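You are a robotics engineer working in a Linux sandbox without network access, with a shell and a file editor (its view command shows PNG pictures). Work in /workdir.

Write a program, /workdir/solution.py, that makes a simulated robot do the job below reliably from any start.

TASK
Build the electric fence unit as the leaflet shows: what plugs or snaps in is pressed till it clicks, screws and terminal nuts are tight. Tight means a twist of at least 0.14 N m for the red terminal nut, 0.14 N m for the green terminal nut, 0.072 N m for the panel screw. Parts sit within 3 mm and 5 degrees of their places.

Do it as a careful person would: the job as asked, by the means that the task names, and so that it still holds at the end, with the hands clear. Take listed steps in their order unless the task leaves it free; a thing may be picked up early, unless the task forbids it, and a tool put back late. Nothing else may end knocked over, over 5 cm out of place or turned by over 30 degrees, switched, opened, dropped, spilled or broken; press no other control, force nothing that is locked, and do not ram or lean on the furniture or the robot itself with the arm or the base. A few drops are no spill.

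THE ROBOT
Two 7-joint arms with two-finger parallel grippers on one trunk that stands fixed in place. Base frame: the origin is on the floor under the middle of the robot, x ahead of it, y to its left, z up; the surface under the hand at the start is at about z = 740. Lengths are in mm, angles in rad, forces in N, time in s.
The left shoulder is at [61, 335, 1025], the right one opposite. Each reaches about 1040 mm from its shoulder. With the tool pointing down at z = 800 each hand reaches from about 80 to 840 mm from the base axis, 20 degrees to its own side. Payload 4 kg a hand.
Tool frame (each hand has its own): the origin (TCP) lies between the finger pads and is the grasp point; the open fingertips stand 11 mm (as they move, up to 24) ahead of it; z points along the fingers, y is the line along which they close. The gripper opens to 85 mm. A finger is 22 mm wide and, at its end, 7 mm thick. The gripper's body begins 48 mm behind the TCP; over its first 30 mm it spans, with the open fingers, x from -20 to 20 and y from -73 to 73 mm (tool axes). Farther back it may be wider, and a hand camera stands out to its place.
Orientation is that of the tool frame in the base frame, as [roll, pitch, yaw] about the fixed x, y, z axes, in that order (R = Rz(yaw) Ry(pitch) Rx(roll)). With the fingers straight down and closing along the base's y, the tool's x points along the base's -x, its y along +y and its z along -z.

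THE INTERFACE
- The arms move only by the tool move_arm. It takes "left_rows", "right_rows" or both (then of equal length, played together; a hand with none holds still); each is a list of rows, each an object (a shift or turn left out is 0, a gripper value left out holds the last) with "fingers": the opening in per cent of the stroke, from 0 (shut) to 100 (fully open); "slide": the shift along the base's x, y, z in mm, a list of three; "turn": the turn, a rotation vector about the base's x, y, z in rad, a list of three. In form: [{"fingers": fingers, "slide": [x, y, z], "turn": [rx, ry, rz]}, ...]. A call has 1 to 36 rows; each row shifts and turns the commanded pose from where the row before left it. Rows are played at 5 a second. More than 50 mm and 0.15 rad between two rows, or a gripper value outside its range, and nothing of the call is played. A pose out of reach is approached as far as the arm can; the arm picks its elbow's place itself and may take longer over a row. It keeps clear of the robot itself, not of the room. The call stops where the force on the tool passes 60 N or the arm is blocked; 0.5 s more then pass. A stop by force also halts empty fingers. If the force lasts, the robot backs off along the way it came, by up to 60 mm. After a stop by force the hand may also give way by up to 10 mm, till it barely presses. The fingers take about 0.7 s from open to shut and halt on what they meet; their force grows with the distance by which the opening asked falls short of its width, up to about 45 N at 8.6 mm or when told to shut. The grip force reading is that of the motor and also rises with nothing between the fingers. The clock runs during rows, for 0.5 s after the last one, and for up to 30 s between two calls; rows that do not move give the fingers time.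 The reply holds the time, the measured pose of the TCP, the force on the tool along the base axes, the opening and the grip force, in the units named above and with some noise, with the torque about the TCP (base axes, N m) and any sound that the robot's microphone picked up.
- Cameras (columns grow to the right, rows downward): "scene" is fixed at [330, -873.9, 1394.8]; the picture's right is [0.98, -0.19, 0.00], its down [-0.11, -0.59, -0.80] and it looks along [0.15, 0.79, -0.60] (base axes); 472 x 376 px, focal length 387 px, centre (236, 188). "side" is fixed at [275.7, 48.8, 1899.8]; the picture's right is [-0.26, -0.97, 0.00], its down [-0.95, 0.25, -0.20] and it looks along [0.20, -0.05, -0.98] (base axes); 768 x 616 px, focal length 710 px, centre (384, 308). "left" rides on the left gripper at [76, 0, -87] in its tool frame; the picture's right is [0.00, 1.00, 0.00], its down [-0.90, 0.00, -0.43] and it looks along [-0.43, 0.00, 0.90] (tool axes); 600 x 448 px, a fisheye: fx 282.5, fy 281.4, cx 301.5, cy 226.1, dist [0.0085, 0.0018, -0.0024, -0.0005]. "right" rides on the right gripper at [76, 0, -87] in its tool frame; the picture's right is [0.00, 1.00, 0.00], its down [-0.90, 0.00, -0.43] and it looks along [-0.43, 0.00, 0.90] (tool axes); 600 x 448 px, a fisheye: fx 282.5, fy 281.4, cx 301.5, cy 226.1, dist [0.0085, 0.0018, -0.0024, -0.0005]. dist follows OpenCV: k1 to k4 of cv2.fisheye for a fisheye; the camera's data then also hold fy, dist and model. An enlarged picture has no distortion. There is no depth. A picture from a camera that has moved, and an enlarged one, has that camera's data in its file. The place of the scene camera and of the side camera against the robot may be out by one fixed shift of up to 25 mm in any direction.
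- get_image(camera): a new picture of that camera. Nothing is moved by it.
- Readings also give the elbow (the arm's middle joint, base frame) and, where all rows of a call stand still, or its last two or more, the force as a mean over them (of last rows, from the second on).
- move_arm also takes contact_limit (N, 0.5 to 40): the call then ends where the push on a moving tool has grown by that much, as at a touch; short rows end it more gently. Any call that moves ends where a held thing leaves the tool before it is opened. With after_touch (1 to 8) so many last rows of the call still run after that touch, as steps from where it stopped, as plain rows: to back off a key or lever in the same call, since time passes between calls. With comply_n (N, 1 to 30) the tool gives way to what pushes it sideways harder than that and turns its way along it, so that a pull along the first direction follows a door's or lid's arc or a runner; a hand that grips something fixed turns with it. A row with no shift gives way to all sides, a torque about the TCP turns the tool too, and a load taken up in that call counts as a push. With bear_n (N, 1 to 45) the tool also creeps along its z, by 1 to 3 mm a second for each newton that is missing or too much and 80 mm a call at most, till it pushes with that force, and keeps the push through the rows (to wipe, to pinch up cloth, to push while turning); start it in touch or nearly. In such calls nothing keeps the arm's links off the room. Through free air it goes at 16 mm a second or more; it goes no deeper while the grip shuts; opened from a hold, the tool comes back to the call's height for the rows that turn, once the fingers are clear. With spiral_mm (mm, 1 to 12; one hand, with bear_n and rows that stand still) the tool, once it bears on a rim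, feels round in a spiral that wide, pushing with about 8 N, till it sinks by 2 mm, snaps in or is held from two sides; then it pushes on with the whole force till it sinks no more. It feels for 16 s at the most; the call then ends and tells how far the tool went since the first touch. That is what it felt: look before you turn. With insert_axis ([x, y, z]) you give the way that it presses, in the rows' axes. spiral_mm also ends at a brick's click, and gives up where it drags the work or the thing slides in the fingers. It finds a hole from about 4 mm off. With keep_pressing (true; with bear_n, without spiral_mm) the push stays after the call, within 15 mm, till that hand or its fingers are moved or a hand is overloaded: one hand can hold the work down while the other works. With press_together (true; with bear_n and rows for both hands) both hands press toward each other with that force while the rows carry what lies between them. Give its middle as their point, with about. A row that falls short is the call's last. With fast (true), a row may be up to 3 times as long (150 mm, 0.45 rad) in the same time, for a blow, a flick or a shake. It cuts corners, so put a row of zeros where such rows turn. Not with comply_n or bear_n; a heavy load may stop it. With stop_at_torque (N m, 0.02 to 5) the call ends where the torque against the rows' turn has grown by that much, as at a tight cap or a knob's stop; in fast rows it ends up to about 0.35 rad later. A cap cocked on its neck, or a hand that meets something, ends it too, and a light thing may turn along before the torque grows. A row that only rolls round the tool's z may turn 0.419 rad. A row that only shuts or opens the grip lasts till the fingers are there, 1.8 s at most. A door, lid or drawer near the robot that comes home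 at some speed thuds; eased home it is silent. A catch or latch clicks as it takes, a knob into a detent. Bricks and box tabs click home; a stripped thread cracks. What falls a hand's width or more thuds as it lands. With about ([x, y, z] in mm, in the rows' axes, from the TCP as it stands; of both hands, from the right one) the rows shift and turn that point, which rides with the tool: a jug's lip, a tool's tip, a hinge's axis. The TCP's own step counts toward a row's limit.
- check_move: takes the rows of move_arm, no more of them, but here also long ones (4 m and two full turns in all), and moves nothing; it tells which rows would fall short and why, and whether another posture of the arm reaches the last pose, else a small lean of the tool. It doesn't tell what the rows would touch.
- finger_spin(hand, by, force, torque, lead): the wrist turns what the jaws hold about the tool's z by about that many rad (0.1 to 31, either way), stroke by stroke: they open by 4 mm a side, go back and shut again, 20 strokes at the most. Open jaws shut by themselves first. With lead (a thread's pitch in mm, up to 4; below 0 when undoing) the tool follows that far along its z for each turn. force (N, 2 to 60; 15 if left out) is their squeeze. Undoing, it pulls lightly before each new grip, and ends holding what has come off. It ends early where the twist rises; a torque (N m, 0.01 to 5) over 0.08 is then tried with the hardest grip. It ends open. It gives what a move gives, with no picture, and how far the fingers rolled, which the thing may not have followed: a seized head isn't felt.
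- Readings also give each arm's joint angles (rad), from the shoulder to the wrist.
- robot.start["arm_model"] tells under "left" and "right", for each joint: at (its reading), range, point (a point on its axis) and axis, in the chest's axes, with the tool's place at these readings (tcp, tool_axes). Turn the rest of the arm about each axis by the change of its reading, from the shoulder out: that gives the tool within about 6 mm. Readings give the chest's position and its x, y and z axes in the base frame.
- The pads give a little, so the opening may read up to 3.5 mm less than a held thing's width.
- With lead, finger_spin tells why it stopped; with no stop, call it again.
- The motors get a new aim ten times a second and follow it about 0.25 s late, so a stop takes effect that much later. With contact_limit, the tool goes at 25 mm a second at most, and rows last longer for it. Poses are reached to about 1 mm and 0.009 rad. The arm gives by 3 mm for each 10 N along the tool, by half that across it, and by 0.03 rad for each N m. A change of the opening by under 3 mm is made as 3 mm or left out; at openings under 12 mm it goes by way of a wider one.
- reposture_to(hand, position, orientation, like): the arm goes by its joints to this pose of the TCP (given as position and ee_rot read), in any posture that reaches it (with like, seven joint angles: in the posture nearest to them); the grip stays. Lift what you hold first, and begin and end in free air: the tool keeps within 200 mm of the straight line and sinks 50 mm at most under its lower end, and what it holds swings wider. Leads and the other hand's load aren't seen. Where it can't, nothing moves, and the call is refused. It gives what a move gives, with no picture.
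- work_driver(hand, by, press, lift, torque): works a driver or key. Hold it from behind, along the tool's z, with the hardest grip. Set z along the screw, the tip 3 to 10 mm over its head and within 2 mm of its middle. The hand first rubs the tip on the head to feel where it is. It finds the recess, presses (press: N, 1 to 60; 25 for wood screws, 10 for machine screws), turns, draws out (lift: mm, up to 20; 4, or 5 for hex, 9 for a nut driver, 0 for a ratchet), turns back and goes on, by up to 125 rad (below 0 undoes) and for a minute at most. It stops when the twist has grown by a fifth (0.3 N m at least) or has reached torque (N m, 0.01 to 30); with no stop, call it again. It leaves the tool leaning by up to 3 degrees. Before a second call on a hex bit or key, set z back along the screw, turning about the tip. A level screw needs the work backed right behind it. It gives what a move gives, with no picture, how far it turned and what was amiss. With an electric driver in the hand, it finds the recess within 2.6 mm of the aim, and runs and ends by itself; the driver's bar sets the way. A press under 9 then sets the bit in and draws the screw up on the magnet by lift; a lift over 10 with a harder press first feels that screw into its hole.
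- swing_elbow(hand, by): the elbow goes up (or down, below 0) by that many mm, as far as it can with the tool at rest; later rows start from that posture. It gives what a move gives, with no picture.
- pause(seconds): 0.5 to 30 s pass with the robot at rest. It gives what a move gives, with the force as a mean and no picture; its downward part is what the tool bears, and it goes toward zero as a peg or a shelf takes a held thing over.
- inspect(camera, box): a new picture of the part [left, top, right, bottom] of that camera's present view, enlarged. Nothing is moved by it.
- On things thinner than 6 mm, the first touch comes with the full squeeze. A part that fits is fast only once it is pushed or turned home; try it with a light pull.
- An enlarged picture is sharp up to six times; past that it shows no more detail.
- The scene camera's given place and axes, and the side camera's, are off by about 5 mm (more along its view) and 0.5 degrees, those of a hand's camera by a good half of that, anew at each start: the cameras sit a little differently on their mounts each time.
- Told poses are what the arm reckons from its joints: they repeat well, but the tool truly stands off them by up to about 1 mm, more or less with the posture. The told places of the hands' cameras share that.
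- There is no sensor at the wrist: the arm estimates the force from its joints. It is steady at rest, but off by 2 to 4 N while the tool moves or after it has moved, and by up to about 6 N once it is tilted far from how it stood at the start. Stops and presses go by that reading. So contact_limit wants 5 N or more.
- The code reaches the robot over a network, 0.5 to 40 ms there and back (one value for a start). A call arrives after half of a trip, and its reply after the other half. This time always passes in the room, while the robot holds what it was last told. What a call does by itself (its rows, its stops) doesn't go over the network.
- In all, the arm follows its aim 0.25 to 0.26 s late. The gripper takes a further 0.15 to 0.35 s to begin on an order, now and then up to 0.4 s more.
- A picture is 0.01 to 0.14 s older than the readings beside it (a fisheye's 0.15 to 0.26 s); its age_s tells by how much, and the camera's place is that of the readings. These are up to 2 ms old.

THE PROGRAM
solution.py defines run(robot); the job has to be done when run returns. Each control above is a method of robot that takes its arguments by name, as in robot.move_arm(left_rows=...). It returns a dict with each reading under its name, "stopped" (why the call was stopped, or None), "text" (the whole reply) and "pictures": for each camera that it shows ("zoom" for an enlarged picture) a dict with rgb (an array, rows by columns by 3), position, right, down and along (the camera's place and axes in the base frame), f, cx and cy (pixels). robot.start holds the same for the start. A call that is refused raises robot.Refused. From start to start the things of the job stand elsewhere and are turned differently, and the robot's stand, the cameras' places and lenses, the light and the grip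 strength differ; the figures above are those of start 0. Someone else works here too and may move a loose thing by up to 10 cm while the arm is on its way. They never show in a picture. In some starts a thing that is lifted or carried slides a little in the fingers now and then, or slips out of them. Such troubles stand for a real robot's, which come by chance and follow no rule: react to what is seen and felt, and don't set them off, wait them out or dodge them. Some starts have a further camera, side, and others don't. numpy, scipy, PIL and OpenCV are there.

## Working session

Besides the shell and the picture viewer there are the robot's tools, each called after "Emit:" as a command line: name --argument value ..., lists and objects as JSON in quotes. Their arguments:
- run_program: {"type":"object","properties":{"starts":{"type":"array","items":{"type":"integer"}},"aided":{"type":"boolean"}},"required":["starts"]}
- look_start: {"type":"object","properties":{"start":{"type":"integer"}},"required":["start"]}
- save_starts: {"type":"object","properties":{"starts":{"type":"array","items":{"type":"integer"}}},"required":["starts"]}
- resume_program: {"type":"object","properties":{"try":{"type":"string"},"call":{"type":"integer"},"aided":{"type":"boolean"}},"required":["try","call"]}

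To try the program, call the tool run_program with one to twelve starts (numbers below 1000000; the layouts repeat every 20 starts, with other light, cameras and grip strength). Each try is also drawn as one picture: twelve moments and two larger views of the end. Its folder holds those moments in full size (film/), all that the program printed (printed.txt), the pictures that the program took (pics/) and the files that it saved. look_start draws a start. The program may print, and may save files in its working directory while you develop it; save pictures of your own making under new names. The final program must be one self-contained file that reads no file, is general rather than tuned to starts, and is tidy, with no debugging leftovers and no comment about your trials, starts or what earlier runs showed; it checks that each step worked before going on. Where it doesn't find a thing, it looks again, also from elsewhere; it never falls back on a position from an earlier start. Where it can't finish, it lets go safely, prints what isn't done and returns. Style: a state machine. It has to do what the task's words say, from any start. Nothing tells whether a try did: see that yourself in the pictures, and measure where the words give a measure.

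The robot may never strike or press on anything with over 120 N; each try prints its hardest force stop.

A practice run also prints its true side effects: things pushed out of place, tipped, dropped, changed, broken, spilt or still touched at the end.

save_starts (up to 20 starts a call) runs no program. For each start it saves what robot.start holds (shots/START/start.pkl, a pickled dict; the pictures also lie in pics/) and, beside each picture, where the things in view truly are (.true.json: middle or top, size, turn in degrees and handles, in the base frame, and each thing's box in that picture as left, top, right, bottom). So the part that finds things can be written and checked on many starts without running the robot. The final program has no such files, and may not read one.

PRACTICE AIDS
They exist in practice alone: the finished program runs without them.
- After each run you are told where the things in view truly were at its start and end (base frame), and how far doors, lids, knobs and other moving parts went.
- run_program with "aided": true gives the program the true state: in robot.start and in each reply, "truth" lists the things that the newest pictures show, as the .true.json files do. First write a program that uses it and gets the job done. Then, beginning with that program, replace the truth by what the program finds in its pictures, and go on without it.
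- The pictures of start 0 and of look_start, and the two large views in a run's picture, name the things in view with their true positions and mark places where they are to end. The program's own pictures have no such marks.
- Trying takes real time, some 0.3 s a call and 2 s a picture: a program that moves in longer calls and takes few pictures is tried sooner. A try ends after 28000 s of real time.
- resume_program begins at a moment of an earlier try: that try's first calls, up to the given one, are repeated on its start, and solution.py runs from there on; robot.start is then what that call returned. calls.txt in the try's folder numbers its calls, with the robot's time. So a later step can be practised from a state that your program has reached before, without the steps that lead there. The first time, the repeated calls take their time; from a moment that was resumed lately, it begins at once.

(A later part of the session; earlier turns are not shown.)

```bash
cd /workdir && cat src/s70_plan.py; cat dev/dv.py dev/dbg.py dev/ed.py dev/sv.py
```

```text
# ----------------------------------------------------------------------------
# Choosing a hand and a grasp
# ----------------------------------------------------------------------------

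TOP_PITCHES = (0, 6, -6, 12, -12, 20, -20, 30, -30, 40, -40)
SIDE_PITCHES = (180, *(sign * pitch for pitch in (35, 45, 55, 70, 90, 125, 135, 145) for sign in (1, -1)))
OPEN_TO_TAKE = 8.0
OPEN_TO_LEAVE = 5.0
STOPOVER_COST = 15.0
# Room beside the hand, room under it, and what it costs to have no more than that.
MARGINS = ((6, 3.0, 0.0), (3, 2.0, 1.5), (1, 1.0, 5.0))


def clearance_cost(relief, T, opening):
    """The cost of how near the hand, at pose T, comes to the things beside it; None where it hits them."""
    points, behind = gripper_points(opening)
    points = carry(T, points)
    for beside, under, cost in MARGINS:
        if relief.over(points - np.where(behind, under, 0.4)[:, None] * UP, beside) <= 0:
            return cost
    return None


class Grasp:
    """The tool's pose in a part's frame, the width between the pads, and how much of that may be lost
    as the part turns between them."""

    def __init__(self, tool, width, give, cost):
        self.tool, self.width, self.give, self.cost = tool, width, give, cost

    def fits(self, opening):
        return -4 - self.give < opening - self.width < 2.5


def vary_grip(kind, grip, pitches, offsets, cost, give=0.0):
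    """The grasps that a grip allows at which nothing but the pads touches the part."""
    flips = (0, math.pi) if kind.symmetry == 1 else (0,)
    for (rank, depth), pitch, offset, flip in itertools.product(enumerate(grip.depths), pitches, offsets, flips):
        tool = (flat_pose(*grip.point, grip.heading - math.pi / 2 + flip) @ pose(turn=(0, pitch * DEG, 0))
                @ POINTING_DOWN @ pose((offset, 0, depth - tip_length(grip.width))))
        gaps = [kind.model.gap(carry(tool, gripper_points(grip.width + more)[0])).min() for more in (3, OPEN_TO_TAKE)]
        if gaps[0] > 0.8 and gaps[1] > 1.5:
            yield Grasp(tool, grip.width, give, cost + 0.8 * rank + (offset / 5.5) ** 2)


@functools.lru_cache(None)
def top_grasps(kind, thorough=False):
    """The usual grasps from above; or many more, for a part that stands in a tight place."""
    pitches, offsets = (range(-54, 55, 3), (0, 5, -5, 9, -9)) if thorough else (TOP_PITCHES, (0, 6, -6))
    return [grasp for choice, grip in enumerate(kind.grips) for grasp in vary_grip(kind, grip, pitches, offsets, 0.5 * choice + thorough)]


@functools.lru_cache(None)
def skew_grasps(kind):
    """Grasps from above, across a part's corners: good enough to lift it out of a tight place."""
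    grip, grasps = kind.grips[0], []
    upper = kind.model.corners[kind.model.corners[:, 2] > grip.point[2] - grip.depths[0]]
    for heading in np.delete(np.arange(12), [0, 6]) * math.pi / 12 if kind.symmetry == 2 else ():
        width = round(np.ptp(upper[:, :2] @ (math.cos(heading), math.sin(heading))), 1)
        if width + OPEN_TO_TAKE < STROKE:
            skewed = Grip(heading, width, grip.point[2], (grip.depths[0], 0.5, -1))
            grasps += vary_grip(kind, skewed, range(-45, 46, 3), (0, 8, -8), 3, max(width - min(grip.width for grip in kind.grips), 1))
    return grasps


@functools.lru_cache(None)
def side_grasps(kind):
    """Grasps at the waist, across the way in which the part has fallen, by which it can be tipped up again."""
    grips = [Grip(heading + math.pi / 2, round(kind.size[int(heading == X)], 1), kind.waist, (7, 4, 2)) for heading in kind.headings]
    return [grasp for grip in grips for grasp in vary_grip(kind, grip, SIDE_PITCHES, (0, 4, -4, 7, -7), 1)]


class Plan:
    """Which hand takes a part by which grasp, from which pose of it to which, for which step."""

    def __init__(self, hand, grasp, start, goal, step, cost):
        self.hand, self.grasp, self.start, self.goal, self.step, self.cost = hand, grasp, start, goal, step, cost

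    def route(self):
        """The tool's way, roughly, from where it is now."""
        hand, poses = self.hand, []
        last, yaw = hand.pose, hand.yaw
        for T in (self.start @ self.grasp.tool, self.goal @ self.grasp.tool):
            above = hand.within_reach(shifted(T, 100 * UP))
            poses += hand.path(last, above, yaw, hand.winding(above))[::-1][::4][::-1] + [T, above]
            last, yaw = above, hand.winding(above)
        return poses


def plans_between(starts, goals, step=None):
    """The plans that join two sets of holds, the best first."""
    plans = [Plan(*key, start, goals[key][1], step, key[1].cost + cost + goals[key][0])
             for key, (cost, start) in starts.items() if key in goals]
    return sorted(plans, key=lambda plan: plan.cost)


def cost_between(starts, goals):
    return min((key[1].cost + cost + goals[key][0] for key, (cost, _) in starts.items() if key in goals), default=math.inf)


class Planner:
    """Finds the ways to bring a loose part to its seat."""

    def __init__(self, hands, bench, part, caution, thorough):
        self.hands, self.bench, self.part, self.kind = hands, bench, part, part.kind
        self.relief = bench.relief(part, caution)
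        usual = top_grasps(part.kind) + (side_grasps(part.kind) if part.fallen else [])
        self.grasps = top_grasps(part.kind, True) + skew_grasps(part.kind) if thorough and not part.fallen else usual
        self.takes = self.holds(part.pose)
        self.grasps = list(dict.fromkeys([*usual, *(grasp for _, grasp in self.takes)]))

    def holds(self, T, opening=OPEN_TO_TAKE, lift=20.0, steepest=61.0):
        """The ways to hold the part at pose T and to raise it straight by `lift`: for each (hand, grasp)
        the cost and the pose, of those that are the same for this part, to take it by."""
        found = {}
        for grasp, turn in itertools.product(self.grasps, self.kind.turns):
            tool = T @ turn @ grasp.tool
            lean = math.acos(np.clip(-tool[2, 2], -1, 1)) / DEG
            if abs(tool[2, 1]) > 0.1 or lean > steepest:
                continue
            hands = [hand for hand in self.hands if hand.can_take(tool) and hand.can_take(shifted(tool, lift * UP))]
            cost = clearance_cost(self.relief, tool, grasp.width + opening) if hands else None
            for hand in hands if cost is not None else ():
                strain = cost + lean / 14 * (1 + (lean / 50) ** 2) + 0.08 * hand.twist(tool) ** 2 + (hand.stretch(tool) / REACH[1]) ** 8
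                if strain < found.get((hand, grasp), (math.inf,))[0]:
                    found[hand, grasp] = (strain, T @ turn)
        return found

    def seat_holds(self, step):
        """The ways to hold the part where it is let go over its seat."""
        found = {}
        for rank, height in enumerate(step.let_go):
            T = shifted(self.bench.pose_of(step.parent) @ step.seat, height * UP)
            for key, (cost, goal) in self.holds(T, OPEN_TO_LEAVE, step.hover - height + 5, step.steepest).items():
                if not key[1].give and cost + 2.5 * rank < found.get(key, (math.inf,))[0]:
                    found[key] = (cost + 2.5 * rank, goal)
        return found

    def table_steps(self, crews, rests, most=6):
        """For some free places of the table that both crews of hands reach well, the best first:
        steps that set the part down there, resting and turned in various ways."""
        def awkwardness(spot, room):
            T = tool_pose((*spot, TABLE + 40))
            return max(min(abs(hand.stretch(T) - 480) for hand in crew) for crew in crews) - 3 * self.part.fallen * min(room, 90)

        model, tried = self.kind.model, []
        poses = [flat_pose(0, 0, 0, yaw) @ rest for rest in rests for yaw in self.kind.yaws(rest, math.pi / 4)]
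        poses = [shifted(T, carry(T, model.middle) * (-1, -1, 0)) for T in poses]
        outline = model.edge_points(6.0)
        spots = self.bench.free_spots(self.relief, self.kind.size[:2].min() / 2 + 25)
        for spot, _ in sorted(spots, key=lambda spot: awkwardness(*spot)):
            if len(tried) < most and all(np.linalg.norm(spot - other) > 60 for other in tried):
                seats = [shifted(T, (*spot, 0)) for T in poses]
                steps = [Step(self.kind, None, seat, 0, 25) for seat in seats if self.relief.over(carry(seat, outline), 12) <= 1]
                if steps:
                    tried.append(spot)
                    yield steps

    def stopovers(self, seats):
        """Plans to free places of the table from which the part can go on to its seat, if need be by being
        tipped further up there. A part that has fallen may be laid on its side, too."""
        rests = [flat_pose(0, 0, TABLE)]
        if self.part.fallen:
            lying = [rest for rest in self.kind.rests if abs(lean_of(rest) - math.pi / 2) < 0.3]
            rests = lying if self.kind.rests[0][2, 3] > TABLE else rests + lying
        for steps in self.table_steps([{hand for hand, _ in holds} for holds in (self.takes, seats)], rests):
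            there = {step: self.holds(step.seat) for step in steps}
            to_go = {step: cost_between(there[step], seats) for step in steps}
            for _ in range(2):
                to_go = {step: min(to_go[step], *(STOPOVER_COST + cost_between(there[step], there[other]) + to_go[other] for other in steps))
                         for step in steps}
            plans = [plan for step in steps if to_go[step] < math.inf for plan in plans_between(self.takes, there[step], step)[:2]]
            yield from sorted(plans, key=lambda plan: plan.cost + to_go[plan.step])[:4]

    def tumbles(self):
        """Plans that set an upturned part down askew, so that it falls on its side."""
        rests = [shifted(tipped(self.kind.model, heading, 2.15), 8 * UP) for heading in self.kind.headings]
        for steps in self.table_steps([{hand for hand, _ in self.takes}], rests, 2):
            plans = [plan for step in steps for plan in plans_between(self.takes, self.holds(step.seat), step)]
            yield from sorted(plans, key=lambda plan: plan.cost)[:4]

    def plans(self, step, dislike):
        """The plans for a step, the best first: to the seat at one go, then by way of a stopover."""
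        seats = self.seat_holds(step)
        direct = plans_between(self.takes, seats, step)
        #D note('  holds', len(self.takes), len(seats), len(direct))
        yield from sorted(direct, key=lambda plan: plan.cost + dislike(plan))[:8]
        if self.takes and seats:
            yield from self.stopovers(seats)
            if lean_of(self.part.pose) > 2.5:
                yield from self.tumbles()


def slant_viewpoints(hands, relief, target, slant):
    """(hand, pose) pairs, the best first, from which a camera has a clear view of a point at about this slant."""
    found = []
    for distance, hand, twist in itertools.product((220, 280, 340), hands, np.arange(-7, 8) * 0.37):
        azimuth = hand.bearing(target) + twist
        T = hand.viewpoint(target, distance, twist, (1.12 - slant) * np.array([-math.sin(azimuth), math.cos(azimuth), 0]), 0.42)
        way = unit(carry(T, hand.mount[:3, 3]) - target)
        if abs(math.asin(way[2]) - slant) < 0.36 * slant and hand.can_take(T):
            sight = target + way * np.arange(15, distance, 3)[:, None]
            if relief.over(sight, 6) < 0 and relief.over(carry(T, gripper_points(STROKE)[0]), 12) < -10:
                found.append((distance / 100 + abs(abs(twist) - 1.7) + hands.index(hand) * 3, hand, T))
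    return [(hand, T) for _, hand, T in sorted(found, key=lambda option: option[0])]


def pushing_poses(hands, relief, point):
    """(hand, pose) pairs, the best first, at which the shut fingertips lie on a point and are clear of all else."""
    found = []
    for hand, twist in itertools.product(hands, np.arange(-10, 11) * 0.26):
        T = tool_pose(point + tip_length(0) * UP, hand.bearing(point) + math.pi + twist)
        T = hand.within_reach(T, point, (REACH[0], REACH[1] - 15))
        cost = clearance_cost(relief, shifted(T, 2 * UP), 0)
        if cost is not None and hand.can_take(T):
            found.append((cost + 20 * np.linalg.norm(yaw_and_lean(T)[1]) + 0.1 * twist ** 2 + hands.index(hand), hand, T))
    return [(hand, T) for _, hand, T in sorted(found, key=lambda option: option[0])]
"""dev loader: exec the src modules, plus drawing helpers"""
import glob,pickle,sys,os
sys.path.insert(0,'/workdir/dev')
for f in sorted(glob.glob('/workdir/src/s*.py')):
    exec(compile(open(f).read(),f,'exec'),globals())
from mont import mont
View.rgb=property(lambda v:v.image.rgb)
np.set_printoptions(precision=2,suppress=True,linewidth=200)
_a=0.445
MOUNT0=np.eye(4); MOUNT0[:3,:3]=np.array([[0,1,0],[-np.cos(_a),0,-np.sin(_a)],[-np.sin(_a),0,np.cos(_a)]]).T; MOUNT0[:3,3]=(76.3,0,-87.4)
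def told(p):
    T=np.eye(4); T[:3,:3]=Rotation.from_matrix(np.stack([p['right'],p['down'],p['along']],1)).as_matrix(); T[:3,3]=p['position']; return T
def draw(view,items,up=1,gamma=0.8,crop=None):
    im=(255*(view.rgb/255.)**gamma).astype(np.uint8)
    if up!=1: im=cv2.resize(im,None,fx=up,fy=up,interpolation=cv2.INTER_CUBIC)
    allu=[]
    for model,T in items:
        o=Outline(view,model,T,3.0/up*1.5)
        for u in o.uv:
            q=np.round((u+0.5)*up-0.5).astype(int); im[q[1],q[0]]=(255,0,255)
        allu.append((o.uv+.5)*up)
    if crop is not None and len(np.vstack(allu)):
        u=np.vstack(allu); c=(u.min(0)+u.max(0))/2; x,y=np.clip(c-crop/2,0,np.array(im.shape[1::-1])-crop).astype(int); im=im[y:y+crop,x:x+crop]
    return im
def mount(pos,rv):
    M=pose(turn=np.array(rv)/1000)@MOUNT0; M[:3,3]=pos; return M
M0={'right':mount((75.7,0.8,-88.2),(-2.97,1.84,1.56)),'left':mount((75.6,0,-87.9),(-1.8,1.7,1.7))}
def v6(n,h):
    p=pickle.load(open(f'/workdir/runs/006_start0/{n}.pkl','rb')); tool=told(p)@inverse(MOUNT0)
    tool[:3,3]-={'right':(-.35,-.4,.3),'left':(-.75,-.8,-.45)}[h]
    return View(p,tool@M0[h])
def ortho_grid(v,T,hx,hy,z,res,step):
    X,Y=np.meshgrid(np.arange(hx,-hx,-res),np.arange(hy,-hy,-res),indexing='ij')
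    im=sample(v.rgb,v.project(carry(T,np.stack([X,Y,0*X+z],-1)))).astype(np.uint8).copy()
    for a in np.arange(-(hx//step)*step,hx,step):
        r=min(int((hx-a)/res),len(im)-1); im[r,::5]=(255,0,255); cv2.putText(im,f'{a:g}',(0,r),0,0.35,(0,0,255))
    for a in np.arange(-(hy//step)*step,hy,step):
        c=min(int((hy-a)/res),im.shape[1]-1); im[::5,c]=(255,0,255); cv2.putText(im,f'{a:g}',(c,10),0,0.35,(0,0,255))
    return im
def ldpk(f):
    rgb,lens,cam,tool,Ts=pickle.load(open(f if f[0]=='/' else '/workdir/runs/'+f+'.pk','rb'))
    v=View(dict(rgb=rgb,f=1,cx=0,cy=0),cam); vars(v.lens).update(lens); v.tool=tool; v.Ts=Ts; return v
def draw2(view,items,gamma=0.8,col=(255,0,255)):
    im=(255*(view.rgb/255.)**gamma).astype(np.uint8)
    for m,T in items:
        for u in np.round(Outline(view,m,T,6).uv).astype(int): im[u[1]:u[1]+2,u[0]:u[0]+2]=col
    return im
def truth(s):
    import json
    out={}
    for f in glob.glob(f'/workdir/shots/{s%20}/pics/*.true.json'):
        d=json.load(open(f))
        for t in d['things']: out[(t['name'],*t['centre'])]=t
    return list(out.values())
def housing_of(s):
    t=[t for t in truth(s) if t['name'].endswith('fuse')][0]
    return flat_pose(t['centre'][0]+175,t['centre'][1]+(225 if t['name'][0]=='r' else 265),740)
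def ldvw(f):
    d=pickle.load(open(f if f[0]=='/' else '/workdir/runs/'+f+'.vw','rb'))
    rgb=cv2.imdecode(d['png'],1); t=table_colour(rgb)
    v=View(dict(rgb=rgb,f=1,cx=0,cy=0),d['camera'],(),TABLE_RGB if t is None else t); vars(v.lens).update(d['lens']); v.tool=d['tool']; v.handname=d['hand']; v.extra=d
    v.blockers=[(gripper_model(d['opening'],False),v.tool)]
    return v

PAL={'table':(0,70,50),'wood':(110,80,40),'metal':(120,120,200),'white':(200,200,200),'grey':(255,255,255),'black':(0,0,0),'red':(255,0,0),'gold':(150,150,0),'orange':(255,120,0),'amber':(255,190,0),'yellow':(255,255,0),'green':(0,255,0),'blue':(0,80,255)}
def classes(v):
    im=np.zeros_like(v.rgb); im[:]=(255,0,255)
    for k in ('wood','metal','white','grey','black','table','red','gold','orange','amber','yellow','green','blue'): im[v.mask(k)]=PAL[k]
    return im

KINDS={k.name:k for k in list(globals().values()) if isinstance(k,Kind)}
def _model(n,opening): return KINDS[n].model if n in KINDS else RACK if n=='rack' else EMPTY_HOUSING if n=='empty' else gripper_model(round(opening),False)
def lv(f):
    """load a debug view written by dbg.keep; f may be a glob below runs/"""
    f=sorted(glob.glob(f if f[0]=='/' else '/workdir/runs/'+f))[0]; d=pickle.load(open(f,'rb'))
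    v=View(dict(rgb=cv2.imdecode(d['jpg'],1),f=1,cx=0,cy=0),d['camera'],(),d['table_rgb']); vars(v.lens).update(d['lens']); v.tool=d['tool']
    v.blockers=[(_model(n,d['opening']),T) for n,T in d['blockers']]; v.items=[(_model(n,d['opening']),T) for n,T in d['items']]; v.names=[n for n,_ in d['items']]
    v.held=d['held']; v.opening=d['opening']; v.file=os.path.basename(f)[:-3]; return v
def show(files,cols=3,size=420,overlay=True,out='/workdir/pics/m.png'):
    import PIL.Image
    ims=[]
    for f in files:
        v=lv(f) if isinstance(f,str) else f
        im=draw2(v,v.items if overlay else []); s=size/max(im.shape[:2]); im=cv2.resize(im,None,fx=s,fy=s,interpolation=cv2.INTER_AREA)
        c=np.zeros((size,size,3),np.uint8); c[:im.shape[0],:im.shape[1]]=im; cv2.putText(c,getattr(v,'file',''),(2,12),0,0.45,(255,255,0)); ims.append(c)
    while len(ims)%cols: ims.append(0*ims[0])
    PIL.Image.fromarray(np.vstack([np.hstack(ims[i:i+cols]) for i in range(0,len(ims),cols)])).save(out)
def debug(fn=print):
    """enable the '#D note' lines of s50..s70 in this module"""
    import re
    globals()['note']=fn
    for f in ('s50_find','s60_bench','s70_plan'):
        exec(compile(re.sub(r'(?m)^( *)#D ',r'\1',open(f'/workdir/src/{f}.py').read()),f,'exec'),globals())
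import pickle, time as _time, traceback, base64, zlib
np.set_printoptions(precision=2, suppress=True, linewidth=200)
_D = dict(t=0.0, n=0, t0=_time.time())
def _log(*a):
    with open('log.txt', 'a') as f: print(*a, file=f)
def _state(job):
    b = job.bench
    return dict(housing=b.housing, fitted=[(k.name, T) for k, T in b.fitted], loose=[(p.kind.name, p.pose, p.sure) for p in b.loose], rack=b.rack,
                table=b.table, unknown=b.unknown, todo=len(job.todo), hand=job.hand.name, t=_D['t'], hands={h.name: (h.mount, h.table_rgb, h.shoulder) for h in job.hands})
def note(*a, job=None):
    _log(f"{_D['t']:.0f}", *a, *([f'[real {_time.time()-_D["t0"]:.0f} cpu {_time.process_time():.0f} MB {__import__("resource").getrusage(0).ru_maxrss//1024}]'] if job and a[1] == 'choose' else []))
    if job is not None and a[1] == 'choose':
        open(f"state_{_D['t']:06.1f}_{len(STEPS)-len(job.todo):02d}.z", 'wb').write(zlib.compress(pickle.dumps(_state(job))))
def trace(h, r):
    _D['t'] = r.get('time', _D['t'])
    extra = {k: v for k, v in r.items() if v is not None and not k.startswith(('left_', 'right_', 'chest', 'arm_')) and k not in ('text', 'pictures', 'time') and 'joints allow' not in k}
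    _log(f"      ~{_D['t']:.1f}", h.name[0], h.position.round(1), 'F', h.force, 'w', h.opening, 'tw', round(h.twist(h.pose), 1), 'q', np.array(r[h.name + '_joint angles']).round(1), extra or '')
def keep(job, name, views, items):
    for v in views if job.todo else ():
        _D['n'] += 1
        f = f"v{_D['n']:03d}_{name}_{job.todo[0].kind.name.replace(' ', '')}"
        pickle.dump(dict(jpg=cv2.imencode('.jpg', v.image.rgb, [1, 96])[1], lens=vars(v.lens), tool=v.tool, camera=v.camera, table_rgb=v.image.table_rgb, opening=job.hand.opening,
                         items=[(_name(m), T) for m, T in items or []], blockers=[(_name(m), T) for m, T in v.blockers], held=job.held), open(f + '.vw', 'wb'))
def _kinds(): return {k.name: k for k in globals().values() if isinstance(k, Kind)}
def _name(m):
    for k in _kinds().values():
        if k.model is m: return k.name
    return 'rack' if m is RACK else 'empty' if m is EMPTY_HOUSING else 'fingers'
RESUME = None
import os
if 'FAST' in globals():
    def tighten(self):
        self.progress.fast = True; return self.verify
    Job.tighten = tighten
    MOST_SETBACKS = 5
    _stop = Job.stop
    def stop(self):
        if len(self.todo) > 1 and self.todo[0].kind not in (PANEL, BOARD) and self.held is None and self.bench.housing is not None:
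            note('SKIPPED', self.todo.pop(0).kind.name); self.progress = Progress()
            return self.choose
        return _stop(self)
    Job.stop = stop
def run(robot):
    try:
        if RESUME is None: return Job(robot).run()
        st = pickle.loads(zlib.decompress(base64.b64decode(RESUME))); K = _kinds()
        class R:
            def __init__(s): s.start = dict(robot.start); s.start.setdefault('arm_model', {n: {'point': [None, v[2] - np.array(robot.start['chest position'])]} for n, v in st['hands'].items()})
            def __getattr__(s, k): return getattr(robot, k)
        job = Job(R()); b = job.bench
        b.housing, b.rack, b.table, b.unknown = st['housing'], st['rack'], st['table'], st['unknown']
        b.fitted = [(K[n], T) for n, T in st['fitted']]
        for n, T, known in st['loose']: b.loose.append(Part(K[n], T, known))
        for h in job.hands:
            h.mount, h.table_rgb, _ = st['hands'][h.name]
            if h.name == st['hand']: job.hand = h
        job.todo = job.todo[len(STEPS) - st['todo']:][:RESUME_STEPS]; job.relief = b.relief(); job.state = job.choose; job.run()
    except Exception:
        _log(traceback.format_exc()); raise
def sub(f,a,b,n=1):
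    f='/workdir/src/'+[x for x in __import__('os').listdir('/workdir/src') if x.startswith(f)][0] if f[0]=='s' and len(f)==3 else f
    s=open(f).read(); assert s.count(a)>=1,(f,a); assert n==0 or s.count(a)==1,(f,a,'many'); open(f,'w').write(s.replace(a,b))
"""sv.py RUNDIR cols size n1 n2 ... [-n] : montage of debug views"""
from dv import *
a=[x for x in sys.argv[1:] if x!='-n']
show([f'{a[0]}/v{int(n):03d}_*' for n in a[3:]],int(a[1]),int(a[2]),'-n' not in sys.argv)
```

```bash
cd /workdir && grep -v '^      ~' runs/028_start81/log.txt | tail -60; echo; grep -n "out of reach" runs/028_start81/log.txt | head -3
```

```text
582 == tighten screw
583   parent [-0.24  0.05  0.45] 0.54 0.85
591   panel felt 2.1
657   spin 0.105 15.882 15.9 over lowest 2.0 None
728   spin 0.105 15.533 31.4 over lowest 0.1 None
776   spin 0.105 6.51 37.9 over lowest -0.3 the twist at the wrist rose to the torque asked for
806   spin 0.105 2.845 40.8 over lowest -0.2 the twist at the wrist rose to the torque asked for
834   spin 0.105 2.845 43.6 over lowest -0.3 the twist at the wrist rose to the torque asked for
906   spin 0.105 6.964 50.6 over lowest -0.4 None
920   spin 0.084 0.559 51.1 over lowest -0.5 the twist at the wrist rose to the torque asked for
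931   spin 0.084 0.035 51.2 over lowest -0.5 the twist at the wrist rose to the torque asked for
935 == verify screw
936   parent [-0.1   0.    0.25] 0.46 0.9
936   verify screw [1.67 1.12 0.  ] [-0.07  0.08 -0.  ] 0.79
936 == choose screw [real 1957 cpu 76 MB 497]
936 == sight screw
945   sight [ 0.42 -0.18  0.11] -0.0 lean 0 0.79
945 == prepare screw
945   holds 62 54 54
945   plan right direct cost 0.7 grasp 0.0 9 lean [-0.03  0.02  0.  ] [-0.  0.  0.]
945 == approach screw
948   hover [-0.57  0.65 -0.06] 0.0 0.78
952 == take screw
954 == carry screw
958 == align screw
958   in hand [0.15 0.15 0.08] raw 1.7 [-0.45  0.72 -0.21] 0.98 0.29
958   parent [-1.19 -0.2   0.21] -0.15 0.81
963 == insert screw
966   touch 4.7 False
985   pressed 2.5 0.2 0 [1.3  1.05 0.18]
985 == release screw
988 == secure screw
988 == tighten screw
989   parent [-0.29  0.06 -0.05] -0.23 0.83
997   panel felt 1.5
1062   spin 0.105 15.533 15.5 over lowest 1.0 None
1133   spin 0.105 15.708 31.2 over lowest -0.9 None
1186   spin 0.105 6.51 37.8 over lowest -0.6 the twist at the wrist rose to the torque asked for
1251   spin 0.105 5.62 43.4 over lowest -0.8 None
1310   spin 0.105 2.862 46.2 over lowest -0.8 None
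1331   spin 0.105 0.314 46.5 over lowest -0.5 the twist at the wrist rose to the torque asked for
1396   spin 0.105 5.62 52.2 over lowest -0.9 None
1429   spin 0.084 0.035 52.2 over lowest -0.9 the arm has no room for the strokes
1459   spin 0.084 0.035 52.2 over lowest -1.0 the arm has no room for the strokes
1461 SETBACK the right hand was stopped: out of reach
1461 == recover screw
1464 SETBACK the right hand was stopped: out of reach
1464 == recover screw
1466 SETBACK the right hand was stopped: out of reach
1466 == recover screw
1468 SETBACK the right hand was stopped: out of reach
1468 == recover screw
1471 SETBACK the right hand was stopped: out of reach
1471 == recover screw
1473 SETBACK the right hand was stopped: out of reach
1473 == recover screw
1475 SETBACK the right hand was stopped: out of reach
1475 == recover screw
1478 SETBACK the right hand was stopped: out of reach
1478 == stop screw

492:      ~934.6 l [639.4 209.7 897.6] F [-1.  -0.9 -1.4] w 17.6 tw -1.3 q [ 0.1  0.8 -0.2  1.2  0.2  1.2  1.2] {'left hand out of reach, approached as far as the arm can': 'row 1'}
563:      ~1461.4 r [636.5  -6.6 865.7] F [ 0.4 -0.9 -1.2] w 17.6 tw 2.7 q [ 0.9  1.3  1.7  0.8 -1.5  1.8 -3.1] {'right hand out of reach, approached as far as the arm can': 'row 2 (row 2: joint 7 at its end (1 is at the shoulder); short by 15.0 mm and 0.017 rad)'}
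564:1461 SETBACK the right hand was stopped: out of reach
```

```bash
cd /workdir && sed -n 455,575p runs/028_start81/log.txt | cut -c1-330
```

```text
      ~577.5 l [640.  208.5 854.1] F [-0.1  1.   3.3] w 8.8 tw -0.0 q [ 0.2  0.8 -0.1  1.2  0.1  1.1  0. ] 
578   touch 0.4 True
      ~579.3 l [640.  208.5 854. ] F [-1.2  1.3  6.1] w 8.8 tw -0.0 q [ 0.2  0.8 -0.1  1.2  0.1  1.1  0. ] 
579   pressed 0 0.3 0 [0.67 0.79 0.32]
579 == release screw
      ~580.8 l [640.  208.5 854.1] F [-0.9  0.  -1.3] w 13.6 tw -0.0 q [ 0.2  0.8 -0.1  1.2  0.1  1.1  0. ] 
      ~582.0 l [639.3 207.5 884.6] F [ 1.1  1.  -2.1] w 13.6 tw -0.0 q [ 0.2  0.8 -0.1  1.2  0.1  1.2  0. ] 
582 == secure screw
582 == tighten screw
      ~583.2 l [639.7 207.9 894.5] F [ 0.7 -0.4  0. ] w 16.8 tw 0.0 q [ 0.2  0.8 -0.1  1.1  0.1  1.2 -0. ] 
583   parent [-0.24  0.05  0.45] 0.54 0.85
      ~585.1 l [639.4 207.4 894.6] F [-0.2 -1.1 -0.3] w 16.8 tw 0.0 q [ 0.2  0.8 -0.1  1.2  0.1  1.2 -0. ] 
      ~586.5 l [639.5 208.7 894.8] F [ 0.2  0.1 -3. ] w 16.8 tw -0.0 q [ 0.2  0.8 -0.1  1.2  0.1  1.2 -0. ] 
      ~587.8 l [639.  206.8 893.8] F [ 1.8  1.1 -0.5] w 16.8 tw 0.0 q [ 0.2  0.8 -0.1  1.2  0.1  1.2 -0. ] 
      ~591.4 l [639.7 207.8 851.7] F [ 0.  -0.9  0.2] w 16.8 tw -0.0 q [ 0.2  0.8 -0.1  1.2  0.1  1.1 -0. ] {'stopped': "stopped in row 15 (left hand): the force on the tool changed by as much as was asked; the commanded pose now lies on the row's line, as far along as the tool got", 'stopped in row 15 (left hand)': "the force o
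591   panel felt 2.1
      ~592.1 l [639.5 207.9 856.3] F [ 0.6 -0.6 -0.6] w 16.8 tw -0.0 q [ 0.2  0.8 -0.1  1.2  0.1  1.1 -0. ] 
      ~593.3 l [639.8 208.7 855.4] F [ 3.6  2.1 -1.5] w 8.8 tw -0.0 q [ 0.2  0.8 -0.1  1.2  0.1  1.1 -0. ] 
      ~595.0 l [639.7 208.7 855.4] F [1.3 2.4 5.6] w 8.8 tw -0.0 q [ 0.2  0.8 -0.1  1.2  0.1  1.1 -0. ] 
      ~657.0 l [640.  209.  854.5] F [-1.4 -1.2 -0.9] w 14.4 tw 3.0 q [-0.1  1.  -0.8  1.2  0.7  1.2  2.9] {'fingers rolled': 15.882, 'strokes': 6}
657   spin 0.105 15.882 15.9 over lowest 2.0 None
      ~728.0 l [640.  208.9 852.6] F [-0.2 -1.4 -1.9] w 14.4 tw 3.1 q [-0.1  1.  -0.7  1.2  0.6  1.2  2.8] {'fingers rolled': 15.533, 'strokes': 6}
728   spin 0.105 15.533 31.4 over lowest 0.1 None
      ~776.4 l [640.5 208.8 852.2] F [-0.3 -0.7 -1.4] w 14.8 tw -0.5 q [ 0.1  0.9 -0.1  1.2  0.1  1.1  0.5] {'stopped': 'the twist at the wrist rose to the torque asked for', 'fingers rolled': 6.51, 'strokes': 5}
776   spin 0.105 6.51 37.9 over lowest -0.3 the twist at the wrist rose to the torque asked for
      ~806.1 l [640.7 208.6 852.3] F [-0.7 -3.4 -0.7] w 14.8 tw -0.6 q [ 0.1  0.9 -0.1  1.2  0.1  1.1  0.5] {'stopped': 'the twist at the wrist rose to the torque asked for', 'fingers rolled': 2.845, 'strokes': 4}
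806   spin 0.105 2.845 40.8 over lowest -0.2 the twist at the wrist rose to the torque asked for
      ~833.5 l [639.7 209.5 852.2] F [ 1.4  0.  -1.8] w 15.2 tw -0.6 q [ 0.1  0.9 -0.2  1.2  0.1  1.1  0.6] {'stopped': 'the twist at the wrist rose to the torque asked for', 'fingers rolled': 2.845, 'strokes': 4}
834   spin 0.105 2.845 43.6 over lowest -0.3 the twist at the wrist rose to the torque asked for
      ~905.8 l [640.  209.1 852.1] F [ 1.  -2.4 -0.6] w 14.8 tw -1.6 q [-0.   0.9 -0.5  1.2  0.4  1.1  1.4] {'fingers rolled': 6.964, 'strokes': 9}
906   spin 0.105 6.964 50.6 over lowest -0.4 None
      ~919.9 l [639.7 209.8 852. ] F [ 1.  -0.4  0.5] w 15.6 tw -1.3 q [ 0.   0.9 -0.4  1.2  0.3  1.1  1.1] {'stopped': 'the twist at the wrist rose to the torque asked for', 'fingers rolled': 0.559, 'strokes': 2}
920   spin 0.084 0.559 51.1 over lowest -0.5 the twist at the wrist rose to the torque asked for
      ~931.0 l [639.8 209.7 852. ] F [ 0.  -0.2  0.1] w 14.4 tw -1.3 q [ 0.   0.9 -0.4  1.2  0.3  1.1  1.1] {'stopped': 'the twist at the wrist rose to the torque asked for', 'fingers rolled': 0.035, 'strokes': 2}
931   spin 0.084 0.035 51.2 over lowest -0.5 the twist at the wrist rose to the torque asked for
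      ~932.3 l [639.8 209.7 852. ] F [ 0.2 -0.3  0.2] w 17.6 tw -1.3 q [ 0.   0.9 -0.4  1.2  0.3  1.1  1.1] 
      ~933.4 l [639.5 209.6 897.9] F [ 1.7 -0.9 -2.3] w 17.6 tw -1.3 q [ 0.   0.8 -0.4  1.1  0.3  1.2  1.1] 
      ~934.6 l [639.4 209.7 897.6] F [-1.  -0.9 -1.4] w 17.6 tw -1.3 q [ 0.1  0.8 -0.2  1.2  0.2  1.2  1.2] {'left hand out of reach, approached as far as the arm can': 'row 1'}
935 == verify screw
      ~936.3 l [640.  211.6 905.6] F [ 0.8  0.1 -2. ] w 85.2 tw -1.3 q [ 0.1  0.8 -0.2  1.1  0.2  1.2  1.2] 
936   parent [-0.1   0.    0.25] 0.46 0.9
936   verify screw [1.67 1.12 0.  ] [-0.07  0.08 -0.  ] 0.79
936 == choose screw [real 1957 cpu 76 MB 497]
936 == sight screw
      ~941.5 l [ 330.3  600.9 1040.2] F [ 0.4  0.6 -1. ] w 85.2 tw -0.0 q [-0.5  0.2  0.4  1.7 -0.1  1.3  0.1] 
      ~945.1 r [507.4 -92.2 870. ] F [0.6 0.1 0. ] w 85.2 tw 0.0 q [ 0.4  0.6 -0.2  1.6  0.1  0.9 -0.1] 
945   sight [ 0.42 -0.18  0.11] -0.0 lean 0 0.79
945 == prepare screw
945   holds 62 54 54
945   plan right direct cost 0.7 grasp 0.0 9 lean [-0.03  0.02  0.  ] [-0.  0.  0.]
945 == approach screw
      ~948.0 r [543.9 -72.3 810.5] F [-0.2 -0.2  0.6] w 17.6 tw 0.0 q [ 0.4  0.8 -0.1  1.4  0.1  0.9 -0.1] 
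948   hover [-0.57  0.65 -0.06] 0.0 0.78
      ~949.4 r [543.7 -71.5 810.6] F [ 0.4 -1.6  0.5] w 17.6 tw 0.0 q [ 0.4  0.8 -0.1  1.4  0.1  0.9 -0.1] 
      ~952.0 r [543.3 -71.8 775.4] F [-0.1 -0.1 -0.5] w 17.6 tw 0.0 q [ 0.4  0.9 -0.1  1.5  0.1  0.8 -0.1] 
952 == take screw
      ~953.3 r [543.2 -71.8 775.3] F [ 0.  -0.1 -0.4] w 8.8 tw 0.0 q [ 0.4  0.9 -0.1  1.5  0.1  0.8 -0.1] 
      ~954.5 r [543.2 -71.7 795.8] F [ 0.  -0.1 -0.5] w 8.8 tw 0.0 q [ 0.4  0.8 -0.1  1.5  0.1  0.9 -0.1] 
954 == carry screw
      ~955.9 r [543.2 -71.7 862.4] F [-0.7 -0.2 -1.6] w 8.8 tw 0.0 q [ 0.4  0.7 -0.2  1.4  0.1  1.  -0.1] 
      ~957.6 r [640.2  -9.2 878.9] F [-0.5 -1.  -1.6] w 8.8 tw 0.0 q [ 0.5  1.  -0.1  0.8  0.1  1.4 -0. ] 
958 == align screw
      ~958.3 r [640.   -9.3 879.1] F [-0.4 -0.7 -1.7] w 8.8 tw 0.0 q [ 0.5  1.  -0.1  0.8  0.1  1.4 -0. ] 
958   in hand [0.15 0.15 0.08] raw 1.7 [-0.45  0.72 -0.21] 0.98 0.29
958   parent [-1.19 -0.2   0.21] -0.15 0.81
      ~960.4 r [638.1  -8.8 878.4] F [ 0.5  0.5 -0.5] w 8.8 tw 0.0 q [ 0.5  1.  -0.1  0.8  0.1  1.3 -0. ] 
      ~961.8 r [637.7  -9.5 879.5] F [ 0.6 -1.5 -0.3] w 8.8 tw 0.0 q [ 0.5  1.  -0.1  0.8  0.1  1.3 -0. ] 
      ~963.1 r [637.8  -9.5 879.4] F [ 0.3 -0.4 -0.3] w 8.8 tw 0.0 q [ 0.5  1.  -0.1  0.8  0.1  1.3 -0. ] 
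963 == insert screw
      ~966.0 r [638.   -9.4 859.2] F [ 0.8 -0.8  1.4] w 8.8 tw 0.0 q [ 0.5  1.  -0.1  0.8  0.1  1.3 -0. ] {'stopped': "stopped in row 12 (right hand): the force on the tool changed by as much as was asked; the commanded pose now lies on the row's line, as far along as the tool got", 'stopped in row 12 (right hand)': "the force o
966   touch 4.7 False
      ~983.2 r [639.1  -8.5 854.7] F [-6.9 -8.3 10.2] w 8.8 tw 0.0 q [ 0.5  1.  -0.1  0.8  0.1  1.3 -0. ] {'the right tool went since the first touch': [0.7, 0.6, -4.5]}
      ~984.9 r [639.1  -8.4 854.7] F [-5.4 -6.7  5.3] w 8.8 tw -0.0 q [ 0.5  1.  -0.1  0.8  0.1  1.3 -0. ] 
985   pressed 2.5 0.2 0 [1.3  1.05 0.18]
985 == release screw
      ~986.5 r [639.   -8.5 854.6] F [-0.3 -0.3 -1.2] w 14.4 tw -0.0 q [ 0.5  1.  -0.1  0.8  0.1  1.3 -0. ] 
      ~987.8 r [639.8  -4.6 885.8] F [ 1.  -0.4 -0.6] w 14.4 tw 0.0 q [ 0.5  1.  -0.1  0.8  0.1  1.4 -0. ] 
988 == secure screw
988 == tighten screw
      ~989.0 r [638.5  -7.8 895.2] F [ 0.5 -1.8  0.1] w 17.6 tw -0.0 q [ 0.5  1.  -0.1  0.7  0.1  1.4 -0. ] 
989   parent [-0.29  0.06 -0.05] -0.23 0.83
      ~990.9 r [638.4  -9.1 895.5] F [-0.3  0.1 -0.4] w 17.6 tw -0.0 q [ 0.5  1.  -0.1  0.8  0.1  1.4 -0. ] 
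      ~992.2 r [637.6  -8.6 894.5] F [0.2 0.9 0.3] w 17.6 tw -0.0 q [ 0.5  1.  -0.1  0.7  0.1  1.4 -0. ] 
      ~993.6 r [638.3  -8.7 896.1] F [-0.2 -0.3 -0.4] w 17.6 tw 0.0 q [ 0.5  1.  -0.1  0.8  0.1  1.4 -0. ] 
      ~997.3 r [638.   -8.8 850.9] F [ 0.2 -0.2  0.4] w 17.2 tw -0.0 q [ 0.5  1.  -0.1  0.8  0.1  1.3 -0. ] {'stopped': "stopped in row 15 (right hand): the force on the tool changed by as much as was asked; the commanded pose now lies on the row's line, as far along as the tool got", 'stopped in row 15 (right hand)': "the force
997   panel felt 1.5
      ~998.0 r [638.1  -8.6 855.2] F [ 0.2  0.  -0.5] w 17.6 tw -0.0 q [ 0.5  1.  -0.1  0.8  0.1  1.3 -0. ] 
      ~999.2 r [638.5  -8.8 854.9] F [ 0.4  0.  -0.3] w 8.8 tw 0.0 q [ 0.5  1.  -0.1  0.8  0.1  1.3 -0. ] 
      ~1000.9 r [638.5  -8.8 854.9] F [-2.  -1.4  6.3] w 8.8 tw 0.0 q [ 0.5  1.  -0.1  0.8  0.1  1.3 -0. ] 
      ~1062.2 r [639.3  -8.6 852.7] F [ 0.4  0.7 -0.6] w 14.4 tw -3.0 q [ 0.7  1.   0.5  0.8 -0.4  1.3 -2.8] {'fingers rolled': 15.533, 'strokes': 6}
1062   spin 0.105 15.533 15.5 over lowest 1.0 None
      ~1132.8 r [639.6  -7.7 850.8] F [ 0.6 -0.5 -0.8] w 14.4 tw -3.0 q [ 0.7  1.   0.5  0.8 -0.4  1.3 -2.8] {'fingers rolled': 15.708, 'strokes': 6}
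1133   spin 0.105 15.708 31.2 over lowest -0.9 None
      ~1185.8 r [639.1  -8.1 851.1] F [ 0.2 -0.4 -0.4] w 14.8 tw -0.5 q [ 0.5  1.   0.   0.8 -0.   1.3 -0.5] {'stopped': 'the twist at the wrist rose to the torque asked for', 'fingers rolled': 6.51, 'strokes': 5}
1186   spin 0.105 6.51 37.8 over lowest -0.6 the twist at the wrist rose to the torque asked for
      ~1251.2 r [639.1  -8.2 850.9] F [-0.4 -0.4 -0.5] w 14.4 tw 2.7 q [ 0.9  1.3  1.4  0.9 -1.2  1.6 -3.1] {'fingers rolled': 5.62, 'strokes': 9}
1251   spin 0.105 5.62 43.4 over lowest -0.8 None
      ~1310.0 r [639.7  -8.2 850.9] F [-0.4 -0.5 -0.3] w 14.4 tw 2.9 q [ 0.8  1.2  1.   0.8 -0.9  1.5 -3. ] {'fingers rolled': 2.862, 'strokes': 8}
1310   spin 0.105 2.862 46.2 over lowest -0.8 None
      ~1331.3 r [639.7  -8.4 851.2] F [ 0.4 -1.6 -0.8] w 14.8 tw -0.6 q [ 0.7  1.   0.5  0.8 -0.4  1.3 -0.4] {'stopped': 'the twist at the wrist rose to the torque asked for', 'fingers rolled': 0.314, 'strokes': 2}
1331   spin 0.105 0.314 46.5 over lowest -0.5 the twist at the wrist rose to the torque asked for
      ~1396.3 r [638.3  -8.3 850.8] F [-0.1 -1.  -0.6] w 14.4 tw 2.7 q [ 0.9  1.3  1.4  0.9 -1.2  1.6 -3.1] {'fingers rolled': 5.62, 'strokes': 8}
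1396   spin 0.105 5.62 52.2 over lowest -0.9 None
      ~1428.6 r [638.2  -8.3 850.8] F [-0.3 -1.4 -0.6] w 8.8 tw 2.7 q [ 0.9  1.3  1.4  0.9 -1.2  1.6 -3.1] {'stopped': 'the arm has no room for the strokes', 'fingers rolled': 0.035, 'strokes': 5}
1429   spin 0.084 0.035 52.2 over lowest -0.9 the arm has no room for the strokes
      ~1459.0 r [638.2  -8.3 850.7] F [-0.4 -1.6 -0.3] w 8.8 tw 2.7 q [ 0.9  1.3  1.4  0.9 -1.2  1.6 -3.1] {'stopped': 'the arm has no room for the strokes', 'fingers rolled': 0.035, 'strokes': 5}
1459   spin 0.084 0.035 52.2 over lowest -1.0 the arm has no room for the strokes
      ~1460.1 r [638.2  -8.3 850.7] F [-0.3 -1.6 -0.5] w 17.6 tw 2.7 q [ 0.9  1.3  1.4  0.9 -1.3  1.6 -3.1] 
      ~1461.4 r [636.5  -6.6 865.7] F [ 0.4 -0.9 -1.2] w 17.6 tw 2.7 q [ 0.9  1.3  1.7  0.8 -1.5  1.8 -3.1] {'right hand out of reach, approached as far as the arm can': 'row 2 (row 2: joint 7 at its end (1 is at the shoulder); short by 15.0 mm and 0.017 rad)'}
1461 SETBACK the right hand was stopped: out of reach
1461 == recover screw
      ~1462.8 r [636.5  -6.7 865.8] F [ 0.3 -0.9 -1.5] w 17.6 tw 2.7 q [ 0.9  1.3  1.7  0.8 -1.5  1.8 -3.1] 
      ~1463.7 r [636.1  -6.3 875.4] F [ 0.6  0.  -1.1] w 17.6 tw 2.7 q [ 0.9  1.3  1.7  0.8 -1.4  1.8 -3.1] {'right hand out of reach, approached as far as the arm can': 'row 2 (row 2: joint 7 at its end (1 is at the shoulder); short by 10.0 mm and 0.0 rad)'}
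1464 SETBACK the right hand was stopped: out of reach
1464 == recover screw
      ~1465.1 r [636.   -6.2 875.3] F [ 0.7 -0.1 -1.1] w 17.6 tw 2.7 q [ 0.9  1.3  1.7  0.8 -1.4  1.8 -3.1] 
      ~1466.0 r [633.8  -5.3 884.9] F [ 0.1 -1.  -1.1] w 17.6 tw 2.7 q [ 0.9  1.3  1.7  0.8 -1.4  1.8 -3.1] {'right hand out of reach, approached as far as the arm can': 'row 2 (row 2: joint 7 at its end (1 is at the shoulder); short by 10.0 mm and 0.0 rad)'}
1466 SETBACK the right hand was stopped: out of reach
1466 == recover screw
      ~1467.4 r [633.8  -5.3 884.8] F [ 0.  -0.9 -1. ] w 17.6 tw 2.7 q [ 0.9  1.3  1.7  0.8 -1.4  1.8 -3.1] 
      ~1468.3 r [632.8  -4.  895.1] F [ 0.1 -0.5 -0.2] w 17.6 tw 2.7 q [ 0.9  1.3  1.7  0.8 -1.5  1.8 -3.1] {'right hand out of reach, approached as far as the arm can': 'row 2 (row 2: joint 7 at its end (1 is at the shoulder); short by 10.0 mm and 0.0 rad)'}
```

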